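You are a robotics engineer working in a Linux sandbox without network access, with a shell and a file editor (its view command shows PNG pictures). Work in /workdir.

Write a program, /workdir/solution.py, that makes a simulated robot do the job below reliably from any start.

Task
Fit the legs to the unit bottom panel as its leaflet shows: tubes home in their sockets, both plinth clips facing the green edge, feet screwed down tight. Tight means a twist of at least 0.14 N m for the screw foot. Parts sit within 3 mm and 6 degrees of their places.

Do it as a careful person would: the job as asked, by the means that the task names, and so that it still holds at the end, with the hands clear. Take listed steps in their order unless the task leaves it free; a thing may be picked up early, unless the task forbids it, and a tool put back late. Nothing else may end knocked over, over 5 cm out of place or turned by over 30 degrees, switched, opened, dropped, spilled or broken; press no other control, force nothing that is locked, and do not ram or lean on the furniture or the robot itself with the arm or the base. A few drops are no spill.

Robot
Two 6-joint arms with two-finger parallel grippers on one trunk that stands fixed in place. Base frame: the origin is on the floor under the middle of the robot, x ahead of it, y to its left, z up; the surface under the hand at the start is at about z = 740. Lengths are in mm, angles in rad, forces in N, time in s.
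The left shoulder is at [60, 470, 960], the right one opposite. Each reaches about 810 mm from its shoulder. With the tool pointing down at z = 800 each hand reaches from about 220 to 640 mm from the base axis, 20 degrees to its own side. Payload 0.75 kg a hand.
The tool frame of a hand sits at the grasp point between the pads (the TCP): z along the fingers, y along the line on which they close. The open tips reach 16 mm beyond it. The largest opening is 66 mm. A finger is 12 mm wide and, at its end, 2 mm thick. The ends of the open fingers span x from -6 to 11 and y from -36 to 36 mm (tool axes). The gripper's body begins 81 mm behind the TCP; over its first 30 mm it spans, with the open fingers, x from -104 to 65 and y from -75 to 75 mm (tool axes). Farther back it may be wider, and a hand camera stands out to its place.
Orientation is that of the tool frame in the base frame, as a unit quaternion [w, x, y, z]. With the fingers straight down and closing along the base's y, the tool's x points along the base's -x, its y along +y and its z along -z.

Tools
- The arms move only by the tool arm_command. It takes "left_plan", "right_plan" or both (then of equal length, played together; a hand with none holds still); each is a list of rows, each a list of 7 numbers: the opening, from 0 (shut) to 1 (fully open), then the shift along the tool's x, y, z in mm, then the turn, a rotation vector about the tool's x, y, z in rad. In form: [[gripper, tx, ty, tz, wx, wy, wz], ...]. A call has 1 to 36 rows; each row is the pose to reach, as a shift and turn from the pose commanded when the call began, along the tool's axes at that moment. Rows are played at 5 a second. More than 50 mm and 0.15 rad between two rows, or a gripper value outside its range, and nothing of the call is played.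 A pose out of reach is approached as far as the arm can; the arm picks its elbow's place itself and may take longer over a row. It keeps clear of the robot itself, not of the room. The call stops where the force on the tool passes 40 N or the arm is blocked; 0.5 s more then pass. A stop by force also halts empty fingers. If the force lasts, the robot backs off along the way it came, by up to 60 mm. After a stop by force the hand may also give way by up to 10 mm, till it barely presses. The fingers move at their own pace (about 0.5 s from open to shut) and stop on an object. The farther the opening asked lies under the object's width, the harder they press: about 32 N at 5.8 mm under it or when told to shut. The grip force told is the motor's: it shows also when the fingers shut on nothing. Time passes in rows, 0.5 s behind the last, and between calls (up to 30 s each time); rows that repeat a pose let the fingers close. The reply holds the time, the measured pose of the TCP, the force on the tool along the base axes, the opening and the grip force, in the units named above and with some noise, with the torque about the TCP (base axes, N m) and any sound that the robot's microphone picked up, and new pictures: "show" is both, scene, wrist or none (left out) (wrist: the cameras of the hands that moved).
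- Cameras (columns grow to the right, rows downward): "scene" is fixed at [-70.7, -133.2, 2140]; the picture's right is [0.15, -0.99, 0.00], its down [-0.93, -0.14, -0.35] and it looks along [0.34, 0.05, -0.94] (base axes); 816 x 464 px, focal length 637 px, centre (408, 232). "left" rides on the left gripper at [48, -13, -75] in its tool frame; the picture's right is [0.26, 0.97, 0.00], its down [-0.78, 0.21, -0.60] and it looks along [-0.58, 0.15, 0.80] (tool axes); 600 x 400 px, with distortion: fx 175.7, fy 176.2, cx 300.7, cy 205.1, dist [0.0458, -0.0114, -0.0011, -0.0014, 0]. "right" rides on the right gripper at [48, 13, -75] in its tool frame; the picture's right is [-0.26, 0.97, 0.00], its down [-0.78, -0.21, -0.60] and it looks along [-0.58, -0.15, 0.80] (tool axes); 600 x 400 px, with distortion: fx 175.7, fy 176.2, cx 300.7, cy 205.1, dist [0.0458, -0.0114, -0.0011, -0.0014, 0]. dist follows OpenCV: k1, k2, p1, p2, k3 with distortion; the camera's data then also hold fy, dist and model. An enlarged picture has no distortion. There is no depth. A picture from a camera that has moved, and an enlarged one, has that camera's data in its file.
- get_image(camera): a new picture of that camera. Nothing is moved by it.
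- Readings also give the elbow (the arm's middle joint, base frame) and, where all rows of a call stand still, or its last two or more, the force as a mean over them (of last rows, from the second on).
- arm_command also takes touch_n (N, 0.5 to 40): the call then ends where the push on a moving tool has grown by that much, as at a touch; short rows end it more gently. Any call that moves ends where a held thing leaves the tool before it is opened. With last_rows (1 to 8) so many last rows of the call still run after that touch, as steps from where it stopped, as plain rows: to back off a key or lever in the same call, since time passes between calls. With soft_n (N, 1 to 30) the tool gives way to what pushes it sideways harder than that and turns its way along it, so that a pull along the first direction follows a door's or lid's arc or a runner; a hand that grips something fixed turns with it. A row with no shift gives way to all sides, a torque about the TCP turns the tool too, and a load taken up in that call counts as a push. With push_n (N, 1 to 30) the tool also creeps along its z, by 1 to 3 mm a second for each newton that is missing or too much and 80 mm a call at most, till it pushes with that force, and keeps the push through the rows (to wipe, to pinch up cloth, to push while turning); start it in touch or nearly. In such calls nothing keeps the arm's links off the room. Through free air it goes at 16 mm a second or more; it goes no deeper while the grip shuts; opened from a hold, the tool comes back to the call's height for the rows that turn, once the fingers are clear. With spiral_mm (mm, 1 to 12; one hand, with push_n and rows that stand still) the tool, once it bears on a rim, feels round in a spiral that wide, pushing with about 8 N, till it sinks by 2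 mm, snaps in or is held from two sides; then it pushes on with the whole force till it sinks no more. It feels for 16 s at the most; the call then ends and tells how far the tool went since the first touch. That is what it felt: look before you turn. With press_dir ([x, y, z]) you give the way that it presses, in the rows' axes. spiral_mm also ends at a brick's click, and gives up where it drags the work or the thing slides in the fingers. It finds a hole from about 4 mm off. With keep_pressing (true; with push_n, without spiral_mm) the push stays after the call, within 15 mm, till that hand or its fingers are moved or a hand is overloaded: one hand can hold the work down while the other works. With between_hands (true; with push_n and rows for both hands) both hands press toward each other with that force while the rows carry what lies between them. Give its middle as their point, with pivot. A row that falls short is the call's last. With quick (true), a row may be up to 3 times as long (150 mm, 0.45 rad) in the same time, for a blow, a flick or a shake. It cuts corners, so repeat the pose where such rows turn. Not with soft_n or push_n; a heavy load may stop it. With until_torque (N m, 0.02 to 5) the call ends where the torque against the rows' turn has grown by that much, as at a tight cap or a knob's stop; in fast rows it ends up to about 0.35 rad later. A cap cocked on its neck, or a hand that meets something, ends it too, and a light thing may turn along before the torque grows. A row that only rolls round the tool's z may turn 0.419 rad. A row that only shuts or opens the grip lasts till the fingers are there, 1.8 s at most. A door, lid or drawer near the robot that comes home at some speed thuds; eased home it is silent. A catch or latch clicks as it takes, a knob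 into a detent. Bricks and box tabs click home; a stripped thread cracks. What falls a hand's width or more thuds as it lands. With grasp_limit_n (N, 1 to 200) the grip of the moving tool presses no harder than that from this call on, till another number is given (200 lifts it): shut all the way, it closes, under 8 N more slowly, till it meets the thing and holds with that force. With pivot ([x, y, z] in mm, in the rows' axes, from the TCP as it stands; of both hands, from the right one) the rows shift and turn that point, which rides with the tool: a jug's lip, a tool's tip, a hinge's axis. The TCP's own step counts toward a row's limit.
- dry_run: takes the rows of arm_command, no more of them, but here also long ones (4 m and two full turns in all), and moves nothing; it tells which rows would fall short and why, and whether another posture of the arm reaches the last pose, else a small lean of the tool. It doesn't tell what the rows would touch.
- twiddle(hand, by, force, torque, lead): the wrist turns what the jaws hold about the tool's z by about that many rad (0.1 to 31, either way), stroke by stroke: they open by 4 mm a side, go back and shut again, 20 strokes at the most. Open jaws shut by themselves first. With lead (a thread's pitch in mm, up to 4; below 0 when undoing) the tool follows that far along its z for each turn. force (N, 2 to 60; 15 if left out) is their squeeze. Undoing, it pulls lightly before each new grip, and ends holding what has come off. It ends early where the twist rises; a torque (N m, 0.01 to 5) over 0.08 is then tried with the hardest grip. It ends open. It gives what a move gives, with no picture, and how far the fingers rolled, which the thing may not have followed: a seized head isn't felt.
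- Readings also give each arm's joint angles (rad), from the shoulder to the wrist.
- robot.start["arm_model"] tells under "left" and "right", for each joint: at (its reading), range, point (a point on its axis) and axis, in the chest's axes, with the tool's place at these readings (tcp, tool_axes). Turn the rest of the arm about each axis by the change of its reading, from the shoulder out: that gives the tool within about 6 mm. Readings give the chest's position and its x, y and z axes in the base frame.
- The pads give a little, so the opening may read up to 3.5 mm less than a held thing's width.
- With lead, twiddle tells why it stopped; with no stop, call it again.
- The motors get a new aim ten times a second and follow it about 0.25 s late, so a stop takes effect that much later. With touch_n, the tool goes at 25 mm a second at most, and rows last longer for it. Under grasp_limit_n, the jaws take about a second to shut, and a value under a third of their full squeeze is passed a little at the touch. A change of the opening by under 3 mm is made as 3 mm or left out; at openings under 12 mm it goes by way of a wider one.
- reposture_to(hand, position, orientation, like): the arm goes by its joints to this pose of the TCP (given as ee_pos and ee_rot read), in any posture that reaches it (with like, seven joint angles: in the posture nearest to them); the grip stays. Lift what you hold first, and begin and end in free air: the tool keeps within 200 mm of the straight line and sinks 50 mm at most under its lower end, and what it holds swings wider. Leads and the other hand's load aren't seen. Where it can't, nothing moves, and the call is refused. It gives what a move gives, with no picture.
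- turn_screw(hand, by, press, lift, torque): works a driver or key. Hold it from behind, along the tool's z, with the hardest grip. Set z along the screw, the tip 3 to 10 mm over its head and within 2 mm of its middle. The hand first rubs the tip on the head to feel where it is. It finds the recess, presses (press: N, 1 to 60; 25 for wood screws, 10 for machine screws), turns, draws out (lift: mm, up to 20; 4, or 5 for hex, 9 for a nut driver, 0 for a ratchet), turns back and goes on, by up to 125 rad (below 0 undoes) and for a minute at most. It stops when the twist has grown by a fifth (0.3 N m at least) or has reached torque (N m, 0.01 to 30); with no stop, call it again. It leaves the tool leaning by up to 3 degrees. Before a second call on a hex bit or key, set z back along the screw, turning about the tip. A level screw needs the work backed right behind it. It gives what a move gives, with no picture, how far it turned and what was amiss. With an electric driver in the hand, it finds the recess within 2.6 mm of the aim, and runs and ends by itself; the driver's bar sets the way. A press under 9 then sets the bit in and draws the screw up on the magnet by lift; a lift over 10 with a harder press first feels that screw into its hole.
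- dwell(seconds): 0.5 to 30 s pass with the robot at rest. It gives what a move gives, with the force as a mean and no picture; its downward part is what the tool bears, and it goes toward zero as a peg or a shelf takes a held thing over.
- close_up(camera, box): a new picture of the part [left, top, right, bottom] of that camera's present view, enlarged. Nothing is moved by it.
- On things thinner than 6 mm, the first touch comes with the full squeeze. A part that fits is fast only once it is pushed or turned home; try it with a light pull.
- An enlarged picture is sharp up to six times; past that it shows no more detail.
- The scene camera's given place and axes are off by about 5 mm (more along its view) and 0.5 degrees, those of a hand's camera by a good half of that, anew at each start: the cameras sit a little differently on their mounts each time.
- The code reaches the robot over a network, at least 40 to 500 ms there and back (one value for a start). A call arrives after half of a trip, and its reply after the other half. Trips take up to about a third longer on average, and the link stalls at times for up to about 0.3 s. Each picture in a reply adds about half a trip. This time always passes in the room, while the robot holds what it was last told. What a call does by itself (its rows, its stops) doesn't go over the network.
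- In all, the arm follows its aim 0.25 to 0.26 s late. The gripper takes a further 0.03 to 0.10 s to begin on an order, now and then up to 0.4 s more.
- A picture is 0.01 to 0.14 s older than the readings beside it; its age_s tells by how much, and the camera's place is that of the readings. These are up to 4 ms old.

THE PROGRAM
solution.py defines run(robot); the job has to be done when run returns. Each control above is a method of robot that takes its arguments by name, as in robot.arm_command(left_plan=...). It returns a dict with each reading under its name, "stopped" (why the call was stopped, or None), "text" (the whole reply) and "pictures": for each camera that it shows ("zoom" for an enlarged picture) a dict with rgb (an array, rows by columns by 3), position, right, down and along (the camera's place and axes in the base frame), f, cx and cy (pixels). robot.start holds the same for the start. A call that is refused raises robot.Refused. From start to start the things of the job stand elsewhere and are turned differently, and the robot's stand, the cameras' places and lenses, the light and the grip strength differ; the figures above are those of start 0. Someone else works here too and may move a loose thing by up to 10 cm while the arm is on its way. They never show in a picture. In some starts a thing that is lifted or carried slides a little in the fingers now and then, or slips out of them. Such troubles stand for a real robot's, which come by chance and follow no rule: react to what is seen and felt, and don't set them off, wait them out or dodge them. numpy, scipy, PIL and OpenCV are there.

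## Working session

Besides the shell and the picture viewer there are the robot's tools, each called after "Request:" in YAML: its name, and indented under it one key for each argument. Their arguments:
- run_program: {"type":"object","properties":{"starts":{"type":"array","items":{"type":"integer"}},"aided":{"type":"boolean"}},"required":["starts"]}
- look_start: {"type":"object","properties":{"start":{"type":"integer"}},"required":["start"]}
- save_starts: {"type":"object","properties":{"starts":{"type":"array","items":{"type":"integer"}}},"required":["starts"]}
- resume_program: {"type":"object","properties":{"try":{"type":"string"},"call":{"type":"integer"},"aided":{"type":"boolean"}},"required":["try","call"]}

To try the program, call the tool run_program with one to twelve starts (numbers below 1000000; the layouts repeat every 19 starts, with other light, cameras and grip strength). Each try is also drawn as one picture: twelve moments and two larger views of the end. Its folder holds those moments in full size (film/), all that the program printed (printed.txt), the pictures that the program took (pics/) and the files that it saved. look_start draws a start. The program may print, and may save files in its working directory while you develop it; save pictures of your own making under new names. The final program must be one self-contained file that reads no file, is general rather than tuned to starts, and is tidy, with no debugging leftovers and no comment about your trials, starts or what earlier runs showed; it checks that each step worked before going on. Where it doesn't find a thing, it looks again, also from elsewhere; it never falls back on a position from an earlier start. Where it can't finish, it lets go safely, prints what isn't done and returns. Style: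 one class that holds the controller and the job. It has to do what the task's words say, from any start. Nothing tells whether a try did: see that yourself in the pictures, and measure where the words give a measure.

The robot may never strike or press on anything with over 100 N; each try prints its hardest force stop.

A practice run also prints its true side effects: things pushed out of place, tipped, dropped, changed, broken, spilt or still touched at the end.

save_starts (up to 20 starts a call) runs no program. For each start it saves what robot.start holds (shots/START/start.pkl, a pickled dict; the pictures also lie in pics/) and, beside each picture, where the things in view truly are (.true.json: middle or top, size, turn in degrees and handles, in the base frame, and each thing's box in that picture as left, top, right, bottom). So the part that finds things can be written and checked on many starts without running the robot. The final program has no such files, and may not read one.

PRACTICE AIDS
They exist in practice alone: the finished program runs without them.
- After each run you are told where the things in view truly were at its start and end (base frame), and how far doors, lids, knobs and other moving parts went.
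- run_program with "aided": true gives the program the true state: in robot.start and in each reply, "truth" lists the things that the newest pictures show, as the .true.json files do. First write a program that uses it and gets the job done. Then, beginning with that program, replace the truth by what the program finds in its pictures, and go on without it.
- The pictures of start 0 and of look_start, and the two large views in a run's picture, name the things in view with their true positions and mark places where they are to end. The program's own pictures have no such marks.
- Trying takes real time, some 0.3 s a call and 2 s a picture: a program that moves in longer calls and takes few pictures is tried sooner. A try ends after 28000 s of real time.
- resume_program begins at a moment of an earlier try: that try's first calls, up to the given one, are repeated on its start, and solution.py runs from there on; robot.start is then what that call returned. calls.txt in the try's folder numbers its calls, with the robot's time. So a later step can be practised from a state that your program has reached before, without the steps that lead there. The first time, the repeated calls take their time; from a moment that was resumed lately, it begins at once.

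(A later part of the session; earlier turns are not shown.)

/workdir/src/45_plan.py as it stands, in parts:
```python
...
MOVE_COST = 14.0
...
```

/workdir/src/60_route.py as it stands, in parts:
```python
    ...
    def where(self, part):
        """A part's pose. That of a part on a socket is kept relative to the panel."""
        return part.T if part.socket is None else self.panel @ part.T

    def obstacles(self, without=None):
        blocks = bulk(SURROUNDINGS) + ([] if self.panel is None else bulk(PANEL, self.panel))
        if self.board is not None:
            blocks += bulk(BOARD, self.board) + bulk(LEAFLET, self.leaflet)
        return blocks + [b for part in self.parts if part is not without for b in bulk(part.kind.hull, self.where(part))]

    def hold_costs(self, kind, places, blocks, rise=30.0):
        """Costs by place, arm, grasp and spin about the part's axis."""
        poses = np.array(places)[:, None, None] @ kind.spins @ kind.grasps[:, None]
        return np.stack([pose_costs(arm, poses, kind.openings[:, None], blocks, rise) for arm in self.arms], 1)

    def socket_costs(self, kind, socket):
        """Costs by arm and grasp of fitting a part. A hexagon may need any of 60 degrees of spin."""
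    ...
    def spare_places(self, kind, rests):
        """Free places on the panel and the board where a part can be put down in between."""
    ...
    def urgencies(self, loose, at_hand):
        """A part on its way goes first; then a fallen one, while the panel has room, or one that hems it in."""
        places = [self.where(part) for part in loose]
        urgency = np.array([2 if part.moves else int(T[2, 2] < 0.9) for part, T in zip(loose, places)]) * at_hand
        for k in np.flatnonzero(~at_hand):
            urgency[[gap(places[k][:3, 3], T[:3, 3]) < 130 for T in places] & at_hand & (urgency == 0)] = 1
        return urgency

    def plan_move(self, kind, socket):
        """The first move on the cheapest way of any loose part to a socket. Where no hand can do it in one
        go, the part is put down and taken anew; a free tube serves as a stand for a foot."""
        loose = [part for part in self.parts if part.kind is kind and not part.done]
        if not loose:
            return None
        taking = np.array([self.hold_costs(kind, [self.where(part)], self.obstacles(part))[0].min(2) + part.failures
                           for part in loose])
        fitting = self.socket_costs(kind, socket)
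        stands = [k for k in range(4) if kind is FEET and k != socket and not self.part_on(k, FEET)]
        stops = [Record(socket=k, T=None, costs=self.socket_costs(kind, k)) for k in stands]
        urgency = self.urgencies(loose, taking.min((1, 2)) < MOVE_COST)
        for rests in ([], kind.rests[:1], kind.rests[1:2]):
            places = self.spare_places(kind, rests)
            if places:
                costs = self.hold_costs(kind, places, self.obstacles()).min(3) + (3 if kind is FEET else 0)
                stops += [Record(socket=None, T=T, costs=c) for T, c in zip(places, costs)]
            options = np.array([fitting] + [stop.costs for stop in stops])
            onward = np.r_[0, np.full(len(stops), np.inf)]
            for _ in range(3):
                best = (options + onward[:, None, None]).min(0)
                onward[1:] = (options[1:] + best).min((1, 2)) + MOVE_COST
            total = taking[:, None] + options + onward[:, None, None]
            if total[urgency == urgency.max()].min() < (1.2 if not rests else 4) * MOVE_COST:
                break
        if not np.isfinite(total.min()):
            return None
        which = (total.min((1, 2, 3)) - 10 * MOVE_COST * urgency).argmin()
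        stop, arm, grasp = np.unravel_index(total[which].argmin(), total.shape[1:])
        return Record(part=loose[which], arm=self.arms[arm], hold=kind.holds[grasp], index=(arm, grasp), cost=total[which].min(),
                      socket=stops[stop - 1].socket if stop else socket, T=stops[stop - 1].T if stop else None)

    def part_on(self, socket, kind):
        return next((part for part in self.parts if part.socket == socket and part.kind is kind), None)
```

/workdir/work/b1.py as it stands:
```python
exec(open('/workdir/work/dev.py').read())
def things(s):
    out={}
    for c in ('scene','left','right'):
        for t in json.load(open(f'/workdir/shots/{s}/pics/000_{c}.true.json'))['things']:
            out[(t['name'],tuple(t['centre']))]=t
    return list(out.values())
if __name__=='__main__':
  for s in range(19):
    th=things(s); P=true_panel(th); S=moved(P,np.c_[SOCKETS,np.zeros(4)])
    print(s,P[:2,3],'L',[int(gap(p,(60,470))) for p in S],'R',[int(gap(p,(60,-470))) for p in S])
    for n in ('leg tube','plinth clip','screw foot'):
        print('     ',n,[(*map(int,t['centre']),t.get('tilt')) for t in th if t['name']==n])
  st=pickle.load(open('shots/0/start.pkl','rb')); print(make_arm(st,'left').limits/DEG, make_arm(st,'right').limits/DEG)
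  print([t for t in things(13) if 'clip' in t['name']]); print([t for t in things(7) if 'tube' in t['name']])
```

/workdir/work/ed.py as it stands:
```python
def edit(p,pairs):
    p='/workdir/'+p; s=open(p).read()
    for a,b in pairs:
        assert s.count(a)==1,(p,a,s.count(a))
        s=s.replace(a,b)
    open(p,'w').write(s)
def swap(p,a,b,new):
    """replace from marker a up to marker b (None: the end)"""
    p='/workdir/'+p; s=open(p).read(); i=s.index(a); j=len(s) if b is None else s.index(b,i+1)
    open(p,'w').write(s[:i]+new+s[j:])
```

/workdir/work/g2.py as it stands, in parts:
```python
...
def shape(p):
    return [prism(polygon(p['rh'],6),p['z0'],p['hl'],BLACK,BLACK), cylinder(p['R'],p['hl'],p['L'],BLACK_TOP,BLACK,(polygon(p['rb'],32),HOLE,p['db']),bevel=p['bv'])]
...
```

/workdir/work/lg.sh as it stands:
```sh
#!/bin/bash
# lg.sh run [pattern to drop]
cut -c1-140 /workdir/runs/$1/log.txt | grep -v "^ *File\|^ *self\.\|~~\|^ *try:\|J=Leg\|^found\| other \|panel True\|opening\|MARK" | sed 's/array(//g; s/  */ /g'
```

```bash
cd /workdir
(git init -q . 2>/dev/null; echo -e "runs\nshots\nstart*\n*.png\n*.pkl\n__pycache__" > .gitignore; git add -A >/dev/null 2>&1; git -c user.name=a -c user.email=a@b commit -qm "whole job" ) ; work/lg.sh 016_start2 | grep -n "" | sed -n '/BRING foot/,$p' | cut -c1-130 | head -120
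```

```text
80:BRING foot 2
81: plan ('left', 'lean 20 w 52', 'cost 7.3', [ 310.9, -129.1, 770. ]), '->', 2, None)
82: refit foot 0.87/278 [-1.7 -0.6 2.4 0.6 1.4 -0. ] err[-2.1 -0.6 0.3] tilt 1/5
83: settle [0.8 0.3 1.8 0.2] -> 0 [0.8 0.3 1.8 0.2]
84: #174 panel False 0.00/0 [0. 0. 0. 0. 0. 0.]
85: hold 0.73/246 [ 1.5 -2.1 -0.7 -2.4 -2.8 0. ] err[ 0.2 -2.1 -0.2] tilt 3/5
86: put #174
87: hold 0.69/200 [-0.2 0.1 -0.1 0. 0. -0. ] err[-0.7 -1.1 -1. ] tilt 0/1
88: refit tube 0.93/136 [ 0.1 0.5 0.2 0.1 -0.1 0. ] err[-0.7 -0.5 0. ] tilt 0/0 yawerr 0.5
89: settle [ 0.5 -0.6 -0.3 0.2] -> 2 [ 0.5 -0.4 -0.5 0.1]
90: #182 lower True [ 0.8 -0.5 0.5 0.5] F [ 1.5 -1.1 2.7]
91: refit foot 0.77/237 [ 0.2 1.3 -0.7 2.9 -0.2 0. ] err[-0.8 -0. -0.7] tilt 2/0
92:TIGHTEN 2
93: window left lean 0 340
94: refit foot 0.63/199 [ 0.8 -0. 0.1 -1.2 -1. 0. ] err[-0.4 0.5 -0.6] tilt 2/0
95: settle [ 0.9 -0.4 0.2 0.6] -> 0 [ 0.9 -0.4 0.2 0.6]
96: #195 stroke 335 True F [-3. 0.7 -0.1] M [ 0. -7. 7.] t 307.2
97: settle [-0.7 1.2 -0.6 0.4] -> 0 [-0.7 1.2 -0.6 0.4]
98: #203 stroke 335 True F [ 0.4 -0.3 0.1] M [ -1. -17. 10.] t 320.4
99: settle [-0.6 1.3 0.7 0.4] -> 0 [-0.6 1.3 0.7 0.4]
100: #211 stroke 335 True F [-1.2 0.2 -0.4] M [ -5. -18. 11.] t 333.9
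101: settle [-0.3 1. 3. 0.4] -> 2 [-0.5 -0.2 1.5 0.7]
102: #221 stroke 335 True F [-1.7 0.5 0. ] M [ -6. -18. 9.] t 349.5
103: settle [-0.2 0.6 1.7 1.5] -> 2 [-0.4 -0.4 0.2 0.7]
104: #229 STOPPED stopped in row 6 (left hand): the torque grew by the amount asked; the commanded pose is now the measured one
105: #229 stroke 118 False F [ 0.6 0. -0.7] M [-11. -2. -31.] t 361.5
106: settle [-0.2 -0.7 -0.1 0.7] -> 0 [-0.2 -0.7 -0.1 0.7]
107: #233 STOPPED stopped in row 3 (left hand): the torque grew by the amount asked; the commanded pose is now the measured one
108: #233 stroke 15 False F [0.6 0.5 2.6] M [ -9. 17. -20.] t 367.2
109: refit foot 0.79/201 [-0.7 0.9 1.2 1.1 1.6 0. ] err[-0.3 1.6 1.2] tilt 2/0
110:BRING foot 0
111: plan ('right', 'lean 20 w 52', 'cost 18.5', [ 392.8, -272.1, 770.8]), '->', 1, None)
112: #242 panel False 0.00/0 [0. 0. 0. 0. 0. 0.]
113: refit foot 0.65/244 [-0.3 4.6 -0.4 3.1 -0.2 0. ] err[ 1.6 1.7 -0.7] tilt 2/0
114: settle [-0.2 2.9 -0.6 0.4] -> 1 [-0.1 -1.1 -0.1 0.7]
115: #248 panel False 0.00/0 [0. 0. 0. 0. 0. 0.]
116: hold 0.61/232 [ 0.4 -0.5 0.1 0. -2.4 -0. ] err[ 1.2 0.5 -1. ] tilt 3/2
117: put #248
118: hold 0.69/245 [-0.1 0. -0.2 0. 0. -0. ] err[-0.4 0.7 -1.8] tilt 0/2
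119: refit tube 0.91/131 [ 0.3 0.5 -0. 0.1 -0.5 -0. ] err[-0.2 -0.1 -0.6] tilt 0/0 yawerr 0.4
120: settle [-0.5 0.4 1. 0.3] -> 3 [-0.2 0.1 2. 0.4]
121: #257 lower True [0.6 1.4 2.5 0.5] F [ 1.1 -0.3 1.9]
122: refit foot 0.81/267 [ 0.8 -0.5 -1.9 -0.5 -0.2 -0. ] err[-0.4 0.9 -1.9] tilt 0/0
123: plan ('left', 'lean 10 w 52', 'cost 1.4', [350.6, 35.7, 877.1]), '->', 0, None)
124: refit foot 0.81/247 [-1.3 -0.1 1.1 0. 0.8 0. ] err[-0.1 -0. -0.8] tilt 0/0
125: settle [10.2 -1.9 4.6 1.1] -> 2 [-0.5 0.1 -1.4 0.7]
126: hold 0.69/224 [ 1.6 2.5 1.1 2. -3.4 0. ] err[-1. 0.4 -0.1] tilt 3/1
127: put #272
128: hold 0.73/202 [-3.9 -4.6 -0.6 -6.6 5.1 -0. ] err[ 0.2 0.4 -1.1] tilt 10/13
129: refit tube 0.90/181 [ 0.6 1.3 0.8 -3.9 -1.1 -0. ] err[-0.9 1.2 -0.4] tilt 4/6 yawerr 0.5
130: settle [-10.2 -12. 4.5 2.1] -> 3 [ 0.6 0.2 -0.7 0.3]
131: #281 panel False 0.29/563 [-0.9 -0.2 -0.4 0. 0.1 -0.1]
132: hold 0.77/204 [-3.2 -2.9 0.4 -4.2 4.4 -0. ] err[-3. 24.2 -1.6] tilt 5/8
133:TROUBLE #281 the panel is not where it was
134:RECOVER
135: #284 panel False 0.39/288 [-2.8 16.4 -0.8 0.2 -0. -4.4]
136: put #289
137: #290 STOPPED stopped in row 7 (left hand): the force on the tool passed its limit at 40 N (the readings are from after the st
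138:TROUBLE #290 stopped on the way: stopped in row 7 (left hand): the force on the tool passed its limit at 40 N (the readings ar
139:RECOVER
140: put #293
141: hold 0.47/204 [ 5.2 -5.7 10.2 -6.5 -9.2 0. ] err[ 0.6 -2.7 -7.7] tilt 13/27
142:TROUBLE #296 the foot does not show in the fingers
143:RECOVER
144: #300 STOPPED stopped in row 20 (left hand): the force on the tool passed its limit at 49 N (the readings are from after the s
145:TROUBLE #300 stopped on the way: stopped in row 20 (left hand): the force on the tool passed its limit at 49 N (the readings a
146:RECOVER
147: #305 STOPPED stopped in row 9 (left hand): the force on the tool changed by as much as was asked; the commanded pose now lies
148:BRING foot 0
149: SEARCH [0, 1, 0]
150: found foot 0.40 [342.4 409.9 770.9] up -1.0
151: plan ('right', 'lean 20 w 52', 'cost 18.9', [ 511.1, -173.4, 769.6]), '->', 1, None)
152: refit foot 0.70/263 [-2.6 -0.5 1. 0.8 2.4 0. ] err[-0.1 0.9 -0.5] tilt 3/0
153: settle [-1. 0.5 1.9 0.5] -> 0 [-1. 0.5 1.9 0.5]
154: #323 panel False 0.80/36 [-0.7 -0.3 -0.7 -0.1 0. 0. ]
155: hold 0.60/239 [ 0.2 -0.2 -0.1 0.3 -0. 0. ] err[-1.3 1.3 -0.7] tilt 3/0
156: put #323
157: hold 0.70/252 [-0. -0.1 0.1 -0. -0.1 -0. ] err[-2.1 -0.9 -1.5] tilt 0/3
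158: refit tube 0.08/159 [-0.2 0.2 0.1 -0.2 -0.5 -0. ] err[-150.6 11.3 -0.6] tilt 0/0 yawerr -0.3
159:TROUBLE #326 the tube does not show
160:RECOVER
161: put #329
162:TROUBLE #329 no room for the hand
163:RECOVER
164: put #332
165:TROUBLE #332 no room for the hand
166:RECOVER
167:BRING foot 0
168: SEARCH [0, 1, 0]
169: found foot 0.53 [400.7 92.5 787.8] up 1.0
170: plan ('left', 'lean 0 w 52', 'cost 2.0', [400.7, 92.5, 787.8]), '->', 0, None)
171: refit foot 0.79/260 [ 0.4 2.1 0.5 2.7 -1.8 -0. ] err[-0.8 0.5 -0.7] tilt 3/0
172: settle [4.1 2.7 3.7 0.8] -> 1 [-0.7 0.4 -1.4 0.3]
173: hold 0.71/203 [-3.2 -1.2 -0. -5.7 6.4 -0. ] err[-1.6 -0.7 -1.6] tilt 5/1
174: put #356
175: hold 0.77/187 [ 0.1 0.1 -0.1 0.1 -0.1 0. ] err[-1.7 -1.1 -2.7] tilt 0/5
176: refit tube 0.00/0 [0. 0. 0. 0. 0. 0.] err[-0.9 5. 0.6] tilt 4/0 yawerr -0.2
177:TROUBLE #359 the tube does not show
178:RECOVER
179: put #362
180: hold 0.76/202 [ 0. -0.1 -0.1 -0. -0. 0. ] err[ 0.3 -0.7 -1.3] tilt 0/5
181: settle [2.6 0.6 0.4 0.3] -> 0 [2.6 0.6 0.4 0.3]
182: #367 lower True [ 2.4 0.5 -0. 0.3] F [ 1. -1.5 2.3]
183: refit foot 0.87/192 [ 0.5 -0.9 -0.6 -0. -0. 0. ] err[-0.7 -0.8 -0.6] tilt 0/0
184:BRING foot 0
185: plan ('left', 'lean 0 w 52', 'cost 1.0', [377.5, 171.1, 788.4]), '->', 0, None)
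186: refit foot 0.79/234 [-0.1 -0.6 -0.1 -1.2 0.5 -0. ] err[-0.7 -0.6 -0.7] tilt 1/0
187: settle [ 1.6 1.9 -0. 0.4] -> 1 [-0.5 0.4 -1.4 0.2]
188: hold 0.75/226 [-0.9 1.9 -0.2 1.1 1.1 0. ] err[-0.3 -0.6 -1.7] tilt 1/0
189: put #380
190: hold 0.67/216 [ 0.3 0.2 -0.1 0.1 -0.1 -0. ] err[-0.3 0.3 -2.3] tilt 0/1
191: refit tube 0.00/0 [0. 0. 0. 0. 0. 0.] err[-0.8 5. 0.6] tilt 4/0 yawerr -0.2
192:TROUBLE #383 the tube does not show
193:Traceback (most recent call last):
194: raise Trouble(reason)
195:<run_path>.Trouble: the tube does not show
196:
197:END calls 383 pics 134 t 620.7 cpu 67bash: git: command not found
```

View /workdir/runs/016_start2/film.png

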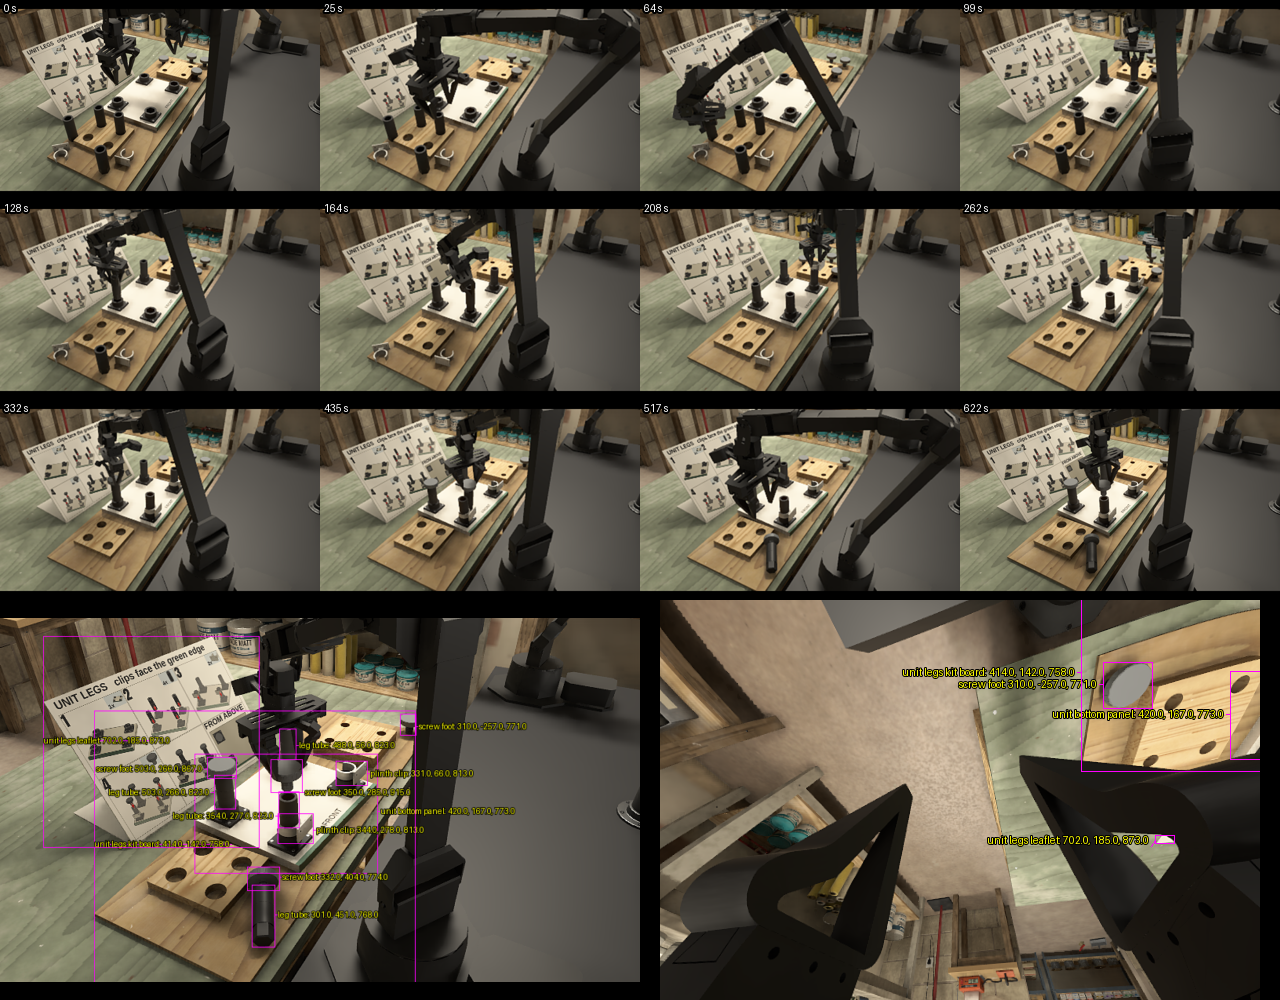

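```bash
cd /workdir && mkdir -p snap && cp solution.py snap/016.py && cp -r src snap/src016 && for s in 14 0 13; do echo == $s; work/lg.sh 016_start$s | grep "TROUBLE\|plan\|window\|lower False\|SEARCH\|ends\|END" | cut -c1-110; done
```

```text
== 14
 plan ('left', 'lean 29 w 34', 'cost 5.6', [513.2, 377.2, 795.1]), '->', 1, None)
 #37 lower False [ 5.9 -2.5 22. 1.3] F [-0.5 1.6 3.3]
 plan ('left', 'lean 20 w 34', 'cost 4.2', [362.7, 243.6, 796.2]), '->', 3, None)
 plan ('left', 'lean 20 w 34', 'cost 4.3', [380.8, 437.6, 797.1]), '->', 0, None)
 plan ('left', 'lean 20 w 34', 'cost 4.8', [299.5, 398. , 794.5]), '->', 2, None)
 #108 lower False [ 1.2 -4. 22.6 1.2] F [-2.2 3. 15.9]
 #116 lower False [ 2.9 -5.1 22.8 1.3] F [-1.6 4.1 17.7]
 #124 lower False [ 2.8 -4.6 22.6 1.5] F [-2.9 4.7 14.4]
 plan ('left', 'lean 20 w 43', 'cost 15.4', [279.2, 467.1, 764.6]), '->', 1, None)
 plan ('left', 'lean 0 w 43', 'cost 11.5', [286. , 313.9, 763.1]), '->', 0, None)
 #172 lower False [-0.4 -2.1 73.6 0.6] F [ 1.8 -4.1 12.7]
 #178 lower False [-0.2 -2.7 73.2 0.7] F [ 1. -2.6 12.3]
 plan ('right', 'lean 0 w 52', 'cost 16.9', [ 424.4, -323.5, 770.2]), '->', 0, None)
TROUBLE #204 the tube does not show
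 plan ('left', 'lean 10 w 52', 'cost 3.6', [344.5, -10.6, 790.4]), '->', 3, None)
 #233 lower False [ 5.5 -3.8 13.4 1.5] F [ 3.9 -1.6 8.7]
 window left lean 0 340
 plan ('right', 'lean 29 w 52', 'cost 6.3', [ 507.4, -244.1, 772.6]), '->', 2, None)
 window left lean 0 340
 plan ('right', 'lean 29 w 52', 'cost 5.3', [ 493.3, -139.3, 769.6]), '->', 1, None)
 window left lean 30 115
 plan ('right', 'lean 0 w 52', 'cost 1.9', [ 284.5, -262.7, 771.3]), '->', 0, None)
TROUBLE #502 the tube does not show
 plan ('right', 'lean 10 w 52', 'cost 1.9', [379. , -9.3, 788.8]), '->', 0, None)
 window left lean 0 340
END calls 590 pics 143 t 926.1 cpu 57
== 0
 plan ('left', 'lean 0 w 34', 'cost 19.3', [405.1, 206.9, 795.9]), '->', None, [338.1, 15.2, 815. ]))
 plan ('right', 'lean 20 w 34', 'cost 3.9', [337.4, 14.8, 815.2]), '->', 3, None)
 #56 lower False [ 3.1 6.1 21.8 1.4] F [-0.4 1.1 6.2]
 plan ('left', 'lean 40 w 34', 'cost 8.3', [512.3, 372.1, 796.7]), '->', 1, None)
 plan ('left', 'lean 20 w 34', 'cost 4.1', [540. , 315.4, 796.5]), '->', 2, None)
 #106 lower False [ 5.9 -5. 22.1 1.8] F [ 1.3 -3.3 7.4]
 #114 lower False [ 1.2 -2. 19.3 0.9] F [-3.6 1.1 5. ]
 plan ('left', 'lean 20 w 34', 'cost 4.3', [404.6, 335.7, 797.1]), '->', 0, None)
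 plan ('left', 'lean 10 w 3', 'cost 24.3', [332. , 218.5, 766.4]), '->', None, [336.2, -21.2, 783. ]))
 plan ('right', 'lean 0 w 43', 'cost 7.8', [338.6, -24.6, 783. ]), '->', 1, None)
 plan ('left', 'lean 0 w 43', 'cost 7.4', [327.4, 309. , 766.3]), '->', 0, None)
 plan ('right', 'lean 40 w 52', 'cost 11.1', [ 511.6, -397.2, 771. ]), '->', 2, None)
TROUBLE #217 the panel is not where it was
 plan ('left', 'lean 20 w 52', 'cost 3.1', [338.1, -22. , 788.1]), '->', 2, None)
 window left lean 10 140
 plan ('right', 'lean 29 w 52', 'cost 4.9', [ 420.4, -404.8, 770.2]), '->', 0, None)
 window left lean 0 335
 plan ('right', 'lean 10 w 52', 'cost 2.6', [ 515.9, -256.4, 769.5]), '->', 3, None)
 #404 lower False [1.5 1.9 4.4 0.7] F [1.5 1.2 3. ]
 window right lean 0 340
 plan ('right', 'lean 0 w 52', 'cost 1.3', [ 293.7, -287.3, 771.4]), '->', 1, None)
TROUBLE #486 the tube does not show
 plan ('right', 'lean 0 w 52', 'cost 1.8', [334.3, -55.7, 787.6]), '->', 1, None)
TROUBLE #509 the tube does not show
 plan ('right', 'lean 0 w 52', 'cost 1.4', [333.9, -23.1, 788.6]), '->', 1, None)
 window right lean 0 340
END calls 595 pics 162 t 851.8 cpu 61
== 13
 plan ('left', 'lean 29 w 34', 'cost 5.5', [449.3, 486.6, 796.4]), '->', 3, None)
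 #36 lower False [-0.5 -2.5 4.9 0.7] F [0.2 0.3 6.4]
 #43 lower False [-0.7 -2.1 3.4 0.5] F [-2.2 2. 4.8]
 #50 lower False [-0.9 -2.5 4.5 0.4] F [-0.1 -0.9 5.2]
 #58 lower False [ 1.4 -2.5 18.9 0.8] F [1.2 0.3 5.8]
 #67 lower False [-0.8 -2.5 3.8 0.7] F [ 1.1 -0.3 4.4]
 #76 lower False [-0.9 -3.2 5.8 0.8] F [0.1 0.2 5.6]
TROUBLE #77 the tube does not go on
 plan ('left', 'lean 20 w 34', 'cost 5.0', [487.2, 155. , 814.3]), '->', 3, None)
 #105 lower False [ 0.6 -3.5 19.8 0.9] F [-1.7 0.6 6. ]
 plan ('left', 'lean 20 w 34', 'cost 4.3', [383.5, 498.5, 797. ]), '->', 1, None)
 plan ('left', 'lean 20 w 34', 'cost 4.7', [251.2, 348.8, 797.1]), '->', 2, None)
 #151 lower False [ 0.4 -2.5 21.8 0.5] F [ 1. 0. 10.4]
 #159 lower False [ 1.7 -3.6 22.4 1.1] F [ 0.4 0.6 10.6]
 #167 lower False [-1.9 -5.3 21.3 0.8] F [-0.4 0.6 14.6]
 #175 lower False [ 1.8 -3.4 22.3 1. ] F [ 2.8 -0.5 13.6]
 #183 lower False [-0.6 -6. 21.3 1.2] F [ 0.6 0. 13. ]
 #189 lower False [ 1.3 -3.7 22.3 1.3] F [-2.5 0.7 12.8]
TROUBLE #190 the tube does not go on
 plan ('left', 'lean 20 w 34', 'cost 4.1', [485.3, 157.4, 815. ]), '->', 2, None)
 plan ('left', 'lean 20 w 34', 'cost 5.0', [268.8, 511.6, 796.6]), '->', 0, None)
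 #236 lower False [ 4.1 -5.6 22.2 1.5] F [-2.5 4.2 14.5]
 #244 lower False [ 1.9 -5.9 21.3 1.2] F [-3.6 2.8 13.6]
 #252 lower False [-0.6 -6.5 21.2 1. ] F [-1.7 0.5 15.9]
 #263 lower False [ 4.6 -6.3 22.2 1.8] F [-0.9 2.5 15.7]
 #270 lower False [-1. -6.6 21.7 1. ] F [-2.4 0.9 14.6]
TROUBLE #271 the tube does not go on
 plan ('left', 'lean 20 w 34', 'cost 4.3', [484.7, 118.9, 815.3]), '->', 0, None)
 plan ('left', 'lean 90 w 43', 'cost 34.6', [578.4, 407.4, 769.2]), '->', None, [422.2, 490.1, 776.9]))
 plan ('left', 'lean 40 w 43', 'cost 18.3', [424.2, 489.1, 779.5]), '->', 1, None)
 plan ('left', 'lean 0 w 43', 'cost 10.0', [308. , 427.4, 765.5]), '->', 0, None)
 plan ('left', 'lean 20 w 52', 'cost 7.3', [ 274.8, -142.4, 771.4]), '->', 2, None)
 #377 lower False [ 4.3 -0.4 12.8 1.2] F [1.4 1.1 8. ]
 window left lean 0 335
 plan ('right', 'lean 59 w 52', 'cost 17.1', [ 374.9, -276.6, 771.9]), '->', 0, None)
TROUBLE #454 the panel is not where it was
 plan ('left', 'lean 0 w 52', 'cost 1.0', [349.9, 121.6, 788.3]), '->', 0, None)
TROUBLE #480 the tube does not show
 plan ('left', 'lean 0 w 52', 'cost 1.1', [393.6, 122. , 788.8]), '->', 0, None)
TROUBLE #503 the tube does not show
 plan ('left', 'lean 0 w 52', 'cost 1.0', [304.3, 123.2, 789.7]), '->', 0, None)
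TROUBLE #527 the tube does not show
 plan ('left', 'lean 0 w 52', 'cost 1.1', [396. , 121. , 789.1]), '->', 0, None)
TROUBLE #550 the tube does not show
 plan ('left', 'lean 0 w 52', 'cost 0.9', [305.8, 122.2, 788.6]), '->', 0, None)
 window left lean 0 340
 plan ('right', 'lean 29 w 52', 'cost 5.2', [ 506.2, -134.9, 765.3]), '->', 3, None)
 window left lean 25 120
 plan ('right', 'lean 10 w 52', 'cost 2.7', [ 262. , -262.4, 766.8]), '->', 1, None)
 window right lean 0 340
END calls 815 pics 235 t 1131.2 cpu 100
```

```bash
cd /workdir && cat > /tmp/e.py <<'EOF'
exec(open('/workdir/work/ed.py').read())
swap('src/60_route.py',"    def plan_move(self","    def part_on(",'''    def plan_move(self, kind, socket):
        """The first move on the cheapest way of any loose part to a socket. Where no hand can do it in one
        go, the part is put down and taken anew."""
        loose = [part for part in self.parts if part.kind is kind and not part.done]
        if not loose:
            return None
        taking = np.array([self.hold_costs(kind, [self.where(part)], self.obstacles(part))[0].min(2) + part.failures
                           for part in loose])
        options, places = self.socket_costs(kind, socket)[None], [None]
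        urgency = self.urgencies(loose, taking.min((1, 2)) < MOVE_COST)
        for rests in ([], kind.rests[:1], kind.rests[1:2]):
            spare = self.spare_places(kind, rests)
            if spare:
                options, places = np.vstack([options, self.hold_costs(kind, spare, self.obstacles()).min(3)]), places + spare
            onward = np.r_[0, np.full(len(places) - 1, np.inf)]
            for _ in range(3):
                best = (options + onward[:, None, None]).min(0)
                onward[1:] = (options[1:] + best).min((1, 2)) + MOVE_COST
            total = taking[:, None] + options + onward[:, None, None]
            if total[urgency == urgency.max()].min() < (1.2 if not rests else 4) * MOVE_COST:
                break
        if not np.isfinite(total.min()):
            return None
        which = (total.min((1, 2, 3)) - 10 * MOVE_COST * urgency).argmin()
        stop, arm, grasp = np.unravel_index(total[which].argmin(), total.shape[1:])
        return Record(part=loose[which], arm=self.arms[arm], hold=kind.holds[grasp], index=(arm, grasp),
                      cost=total[which].min(), socket=None if stop else socket, T=places[stop])

''')
EOF
python3 /tmp/e.py; cat work/par.sh; work/par.sh work/c1.py $(seq 0 18) | sort -n | sed 's/ t[0-9].* f\([0-9]:[^ ]* f[0-9]:[^f]* f[0-9]:[^f]* f[0-9]:.*\)/ f\1/' | cut -c1-200
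```

```text
#!/bin/bash
# par.sh script args...: runs the script on two halves of the args
s=$1; shift; n=$#; h=$(( (n+1)/2 )); a=("$@")
(OMP_NUM_THREADS=1 OPENBLAS_NUM_THREADS=1 python3 $s "${a[@]:0:h}" > /tmp/o1 2>&1 & OMP_NUM_THREADS=1 OPENBLAS_NUM_THREADS=1 python3 $s "${a[@]:h}" > /tmp/o2 2>&1; wait); cat /tmp/o1 /tmp/o2
                                                                 ~~~~~~~~~~~~~~^^^^^^
                                        ~~~~^^^^^^^^^^^^^^^^^^^^^^^
                           ~~^~~~~~~~~~~~~~~~~~~~~~~~~~
    blocks += bulk(BOARD, self.board) + bulk(LEAFLET, self.leaflet)
    blocks.append(Record(T=T @ shift(*(low + high) / 2), half=(high - low) / 2, radius=s.radius or 0.0))
    m=J.plan_move(kind,k)
    taking = np.array([self.hold_costs(kind, [self.where(part)], self.obstacles(part))[0].min(2) + part.failures
  File "/tmp/all_src.py", line 1111, in obstacles
  File "/tmp/all_src.py", line 1155, in plan_move
  File "/tmp/all_src.py", line 655, in bulk
  File "/workdir/work/c1.py", line 26, in <module>
0 4s f2:R40[10] f0:R30[4] f3:R10[2] f1:R-10[1]
Traceback (most recent call last):
ValueError: matmul: Input operand 0 does not have enough dimensions (has 0, gufunc core with signature (n?,k),(k,m?)->(n?,m?) requires 1)
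1 5s f2:L10[2] f0:R-20[22]>(-90,-35)>L0 f3:R30[6] f1:R20[2]
2 3s f2:L20[7] f0:R-20[23]>(-90,-35)>L0 f3:R40[7] f1:R20[3]
3 3s f2:R50[12] f0:R30[5] f3:R10[2] f1:R0[2]
4 4s f1:R50[12] f3:R30[6] f0:R10[3] f2:R0[2]
5 5s f2:R50[12] f0:R30[6] f3:R-10[2] f1:R0[2]
6 2s f2:R-10[21]>(-90,-35)>L20 f0:R40[10] f3:R30[6] f1:R20[3]
7 8s f2:R-10[21]>(-90,-35)>L20 f0:R40[10] f3:R30[5] f1:R10[2]
8 4s f2:R50[14] f0:R30[6] f3:R20[3] f1:R0[1]
9 4s f2:R-10[21]>(-90,-35)>L20 f0:R40[8] f3:R-30[5] f1:R10[2]
10 3s f2:R50[14] f0:R30[5] f3:R20[3] f1:R0[1]
11 4s f2:R60[17] f0:R30[6] f3:R20[4] f1:R0[1]
12 9s f2:R30[7] f0:R20[4] f3:R0[2] f1:R0[2]
13 4s f2:L20[7] f0:R50[14] f3:R30[4] f1:R-10[2]
14 3s f3:R60[17] f2:R30[5] f1:R30[5] f0:R0[1]
```

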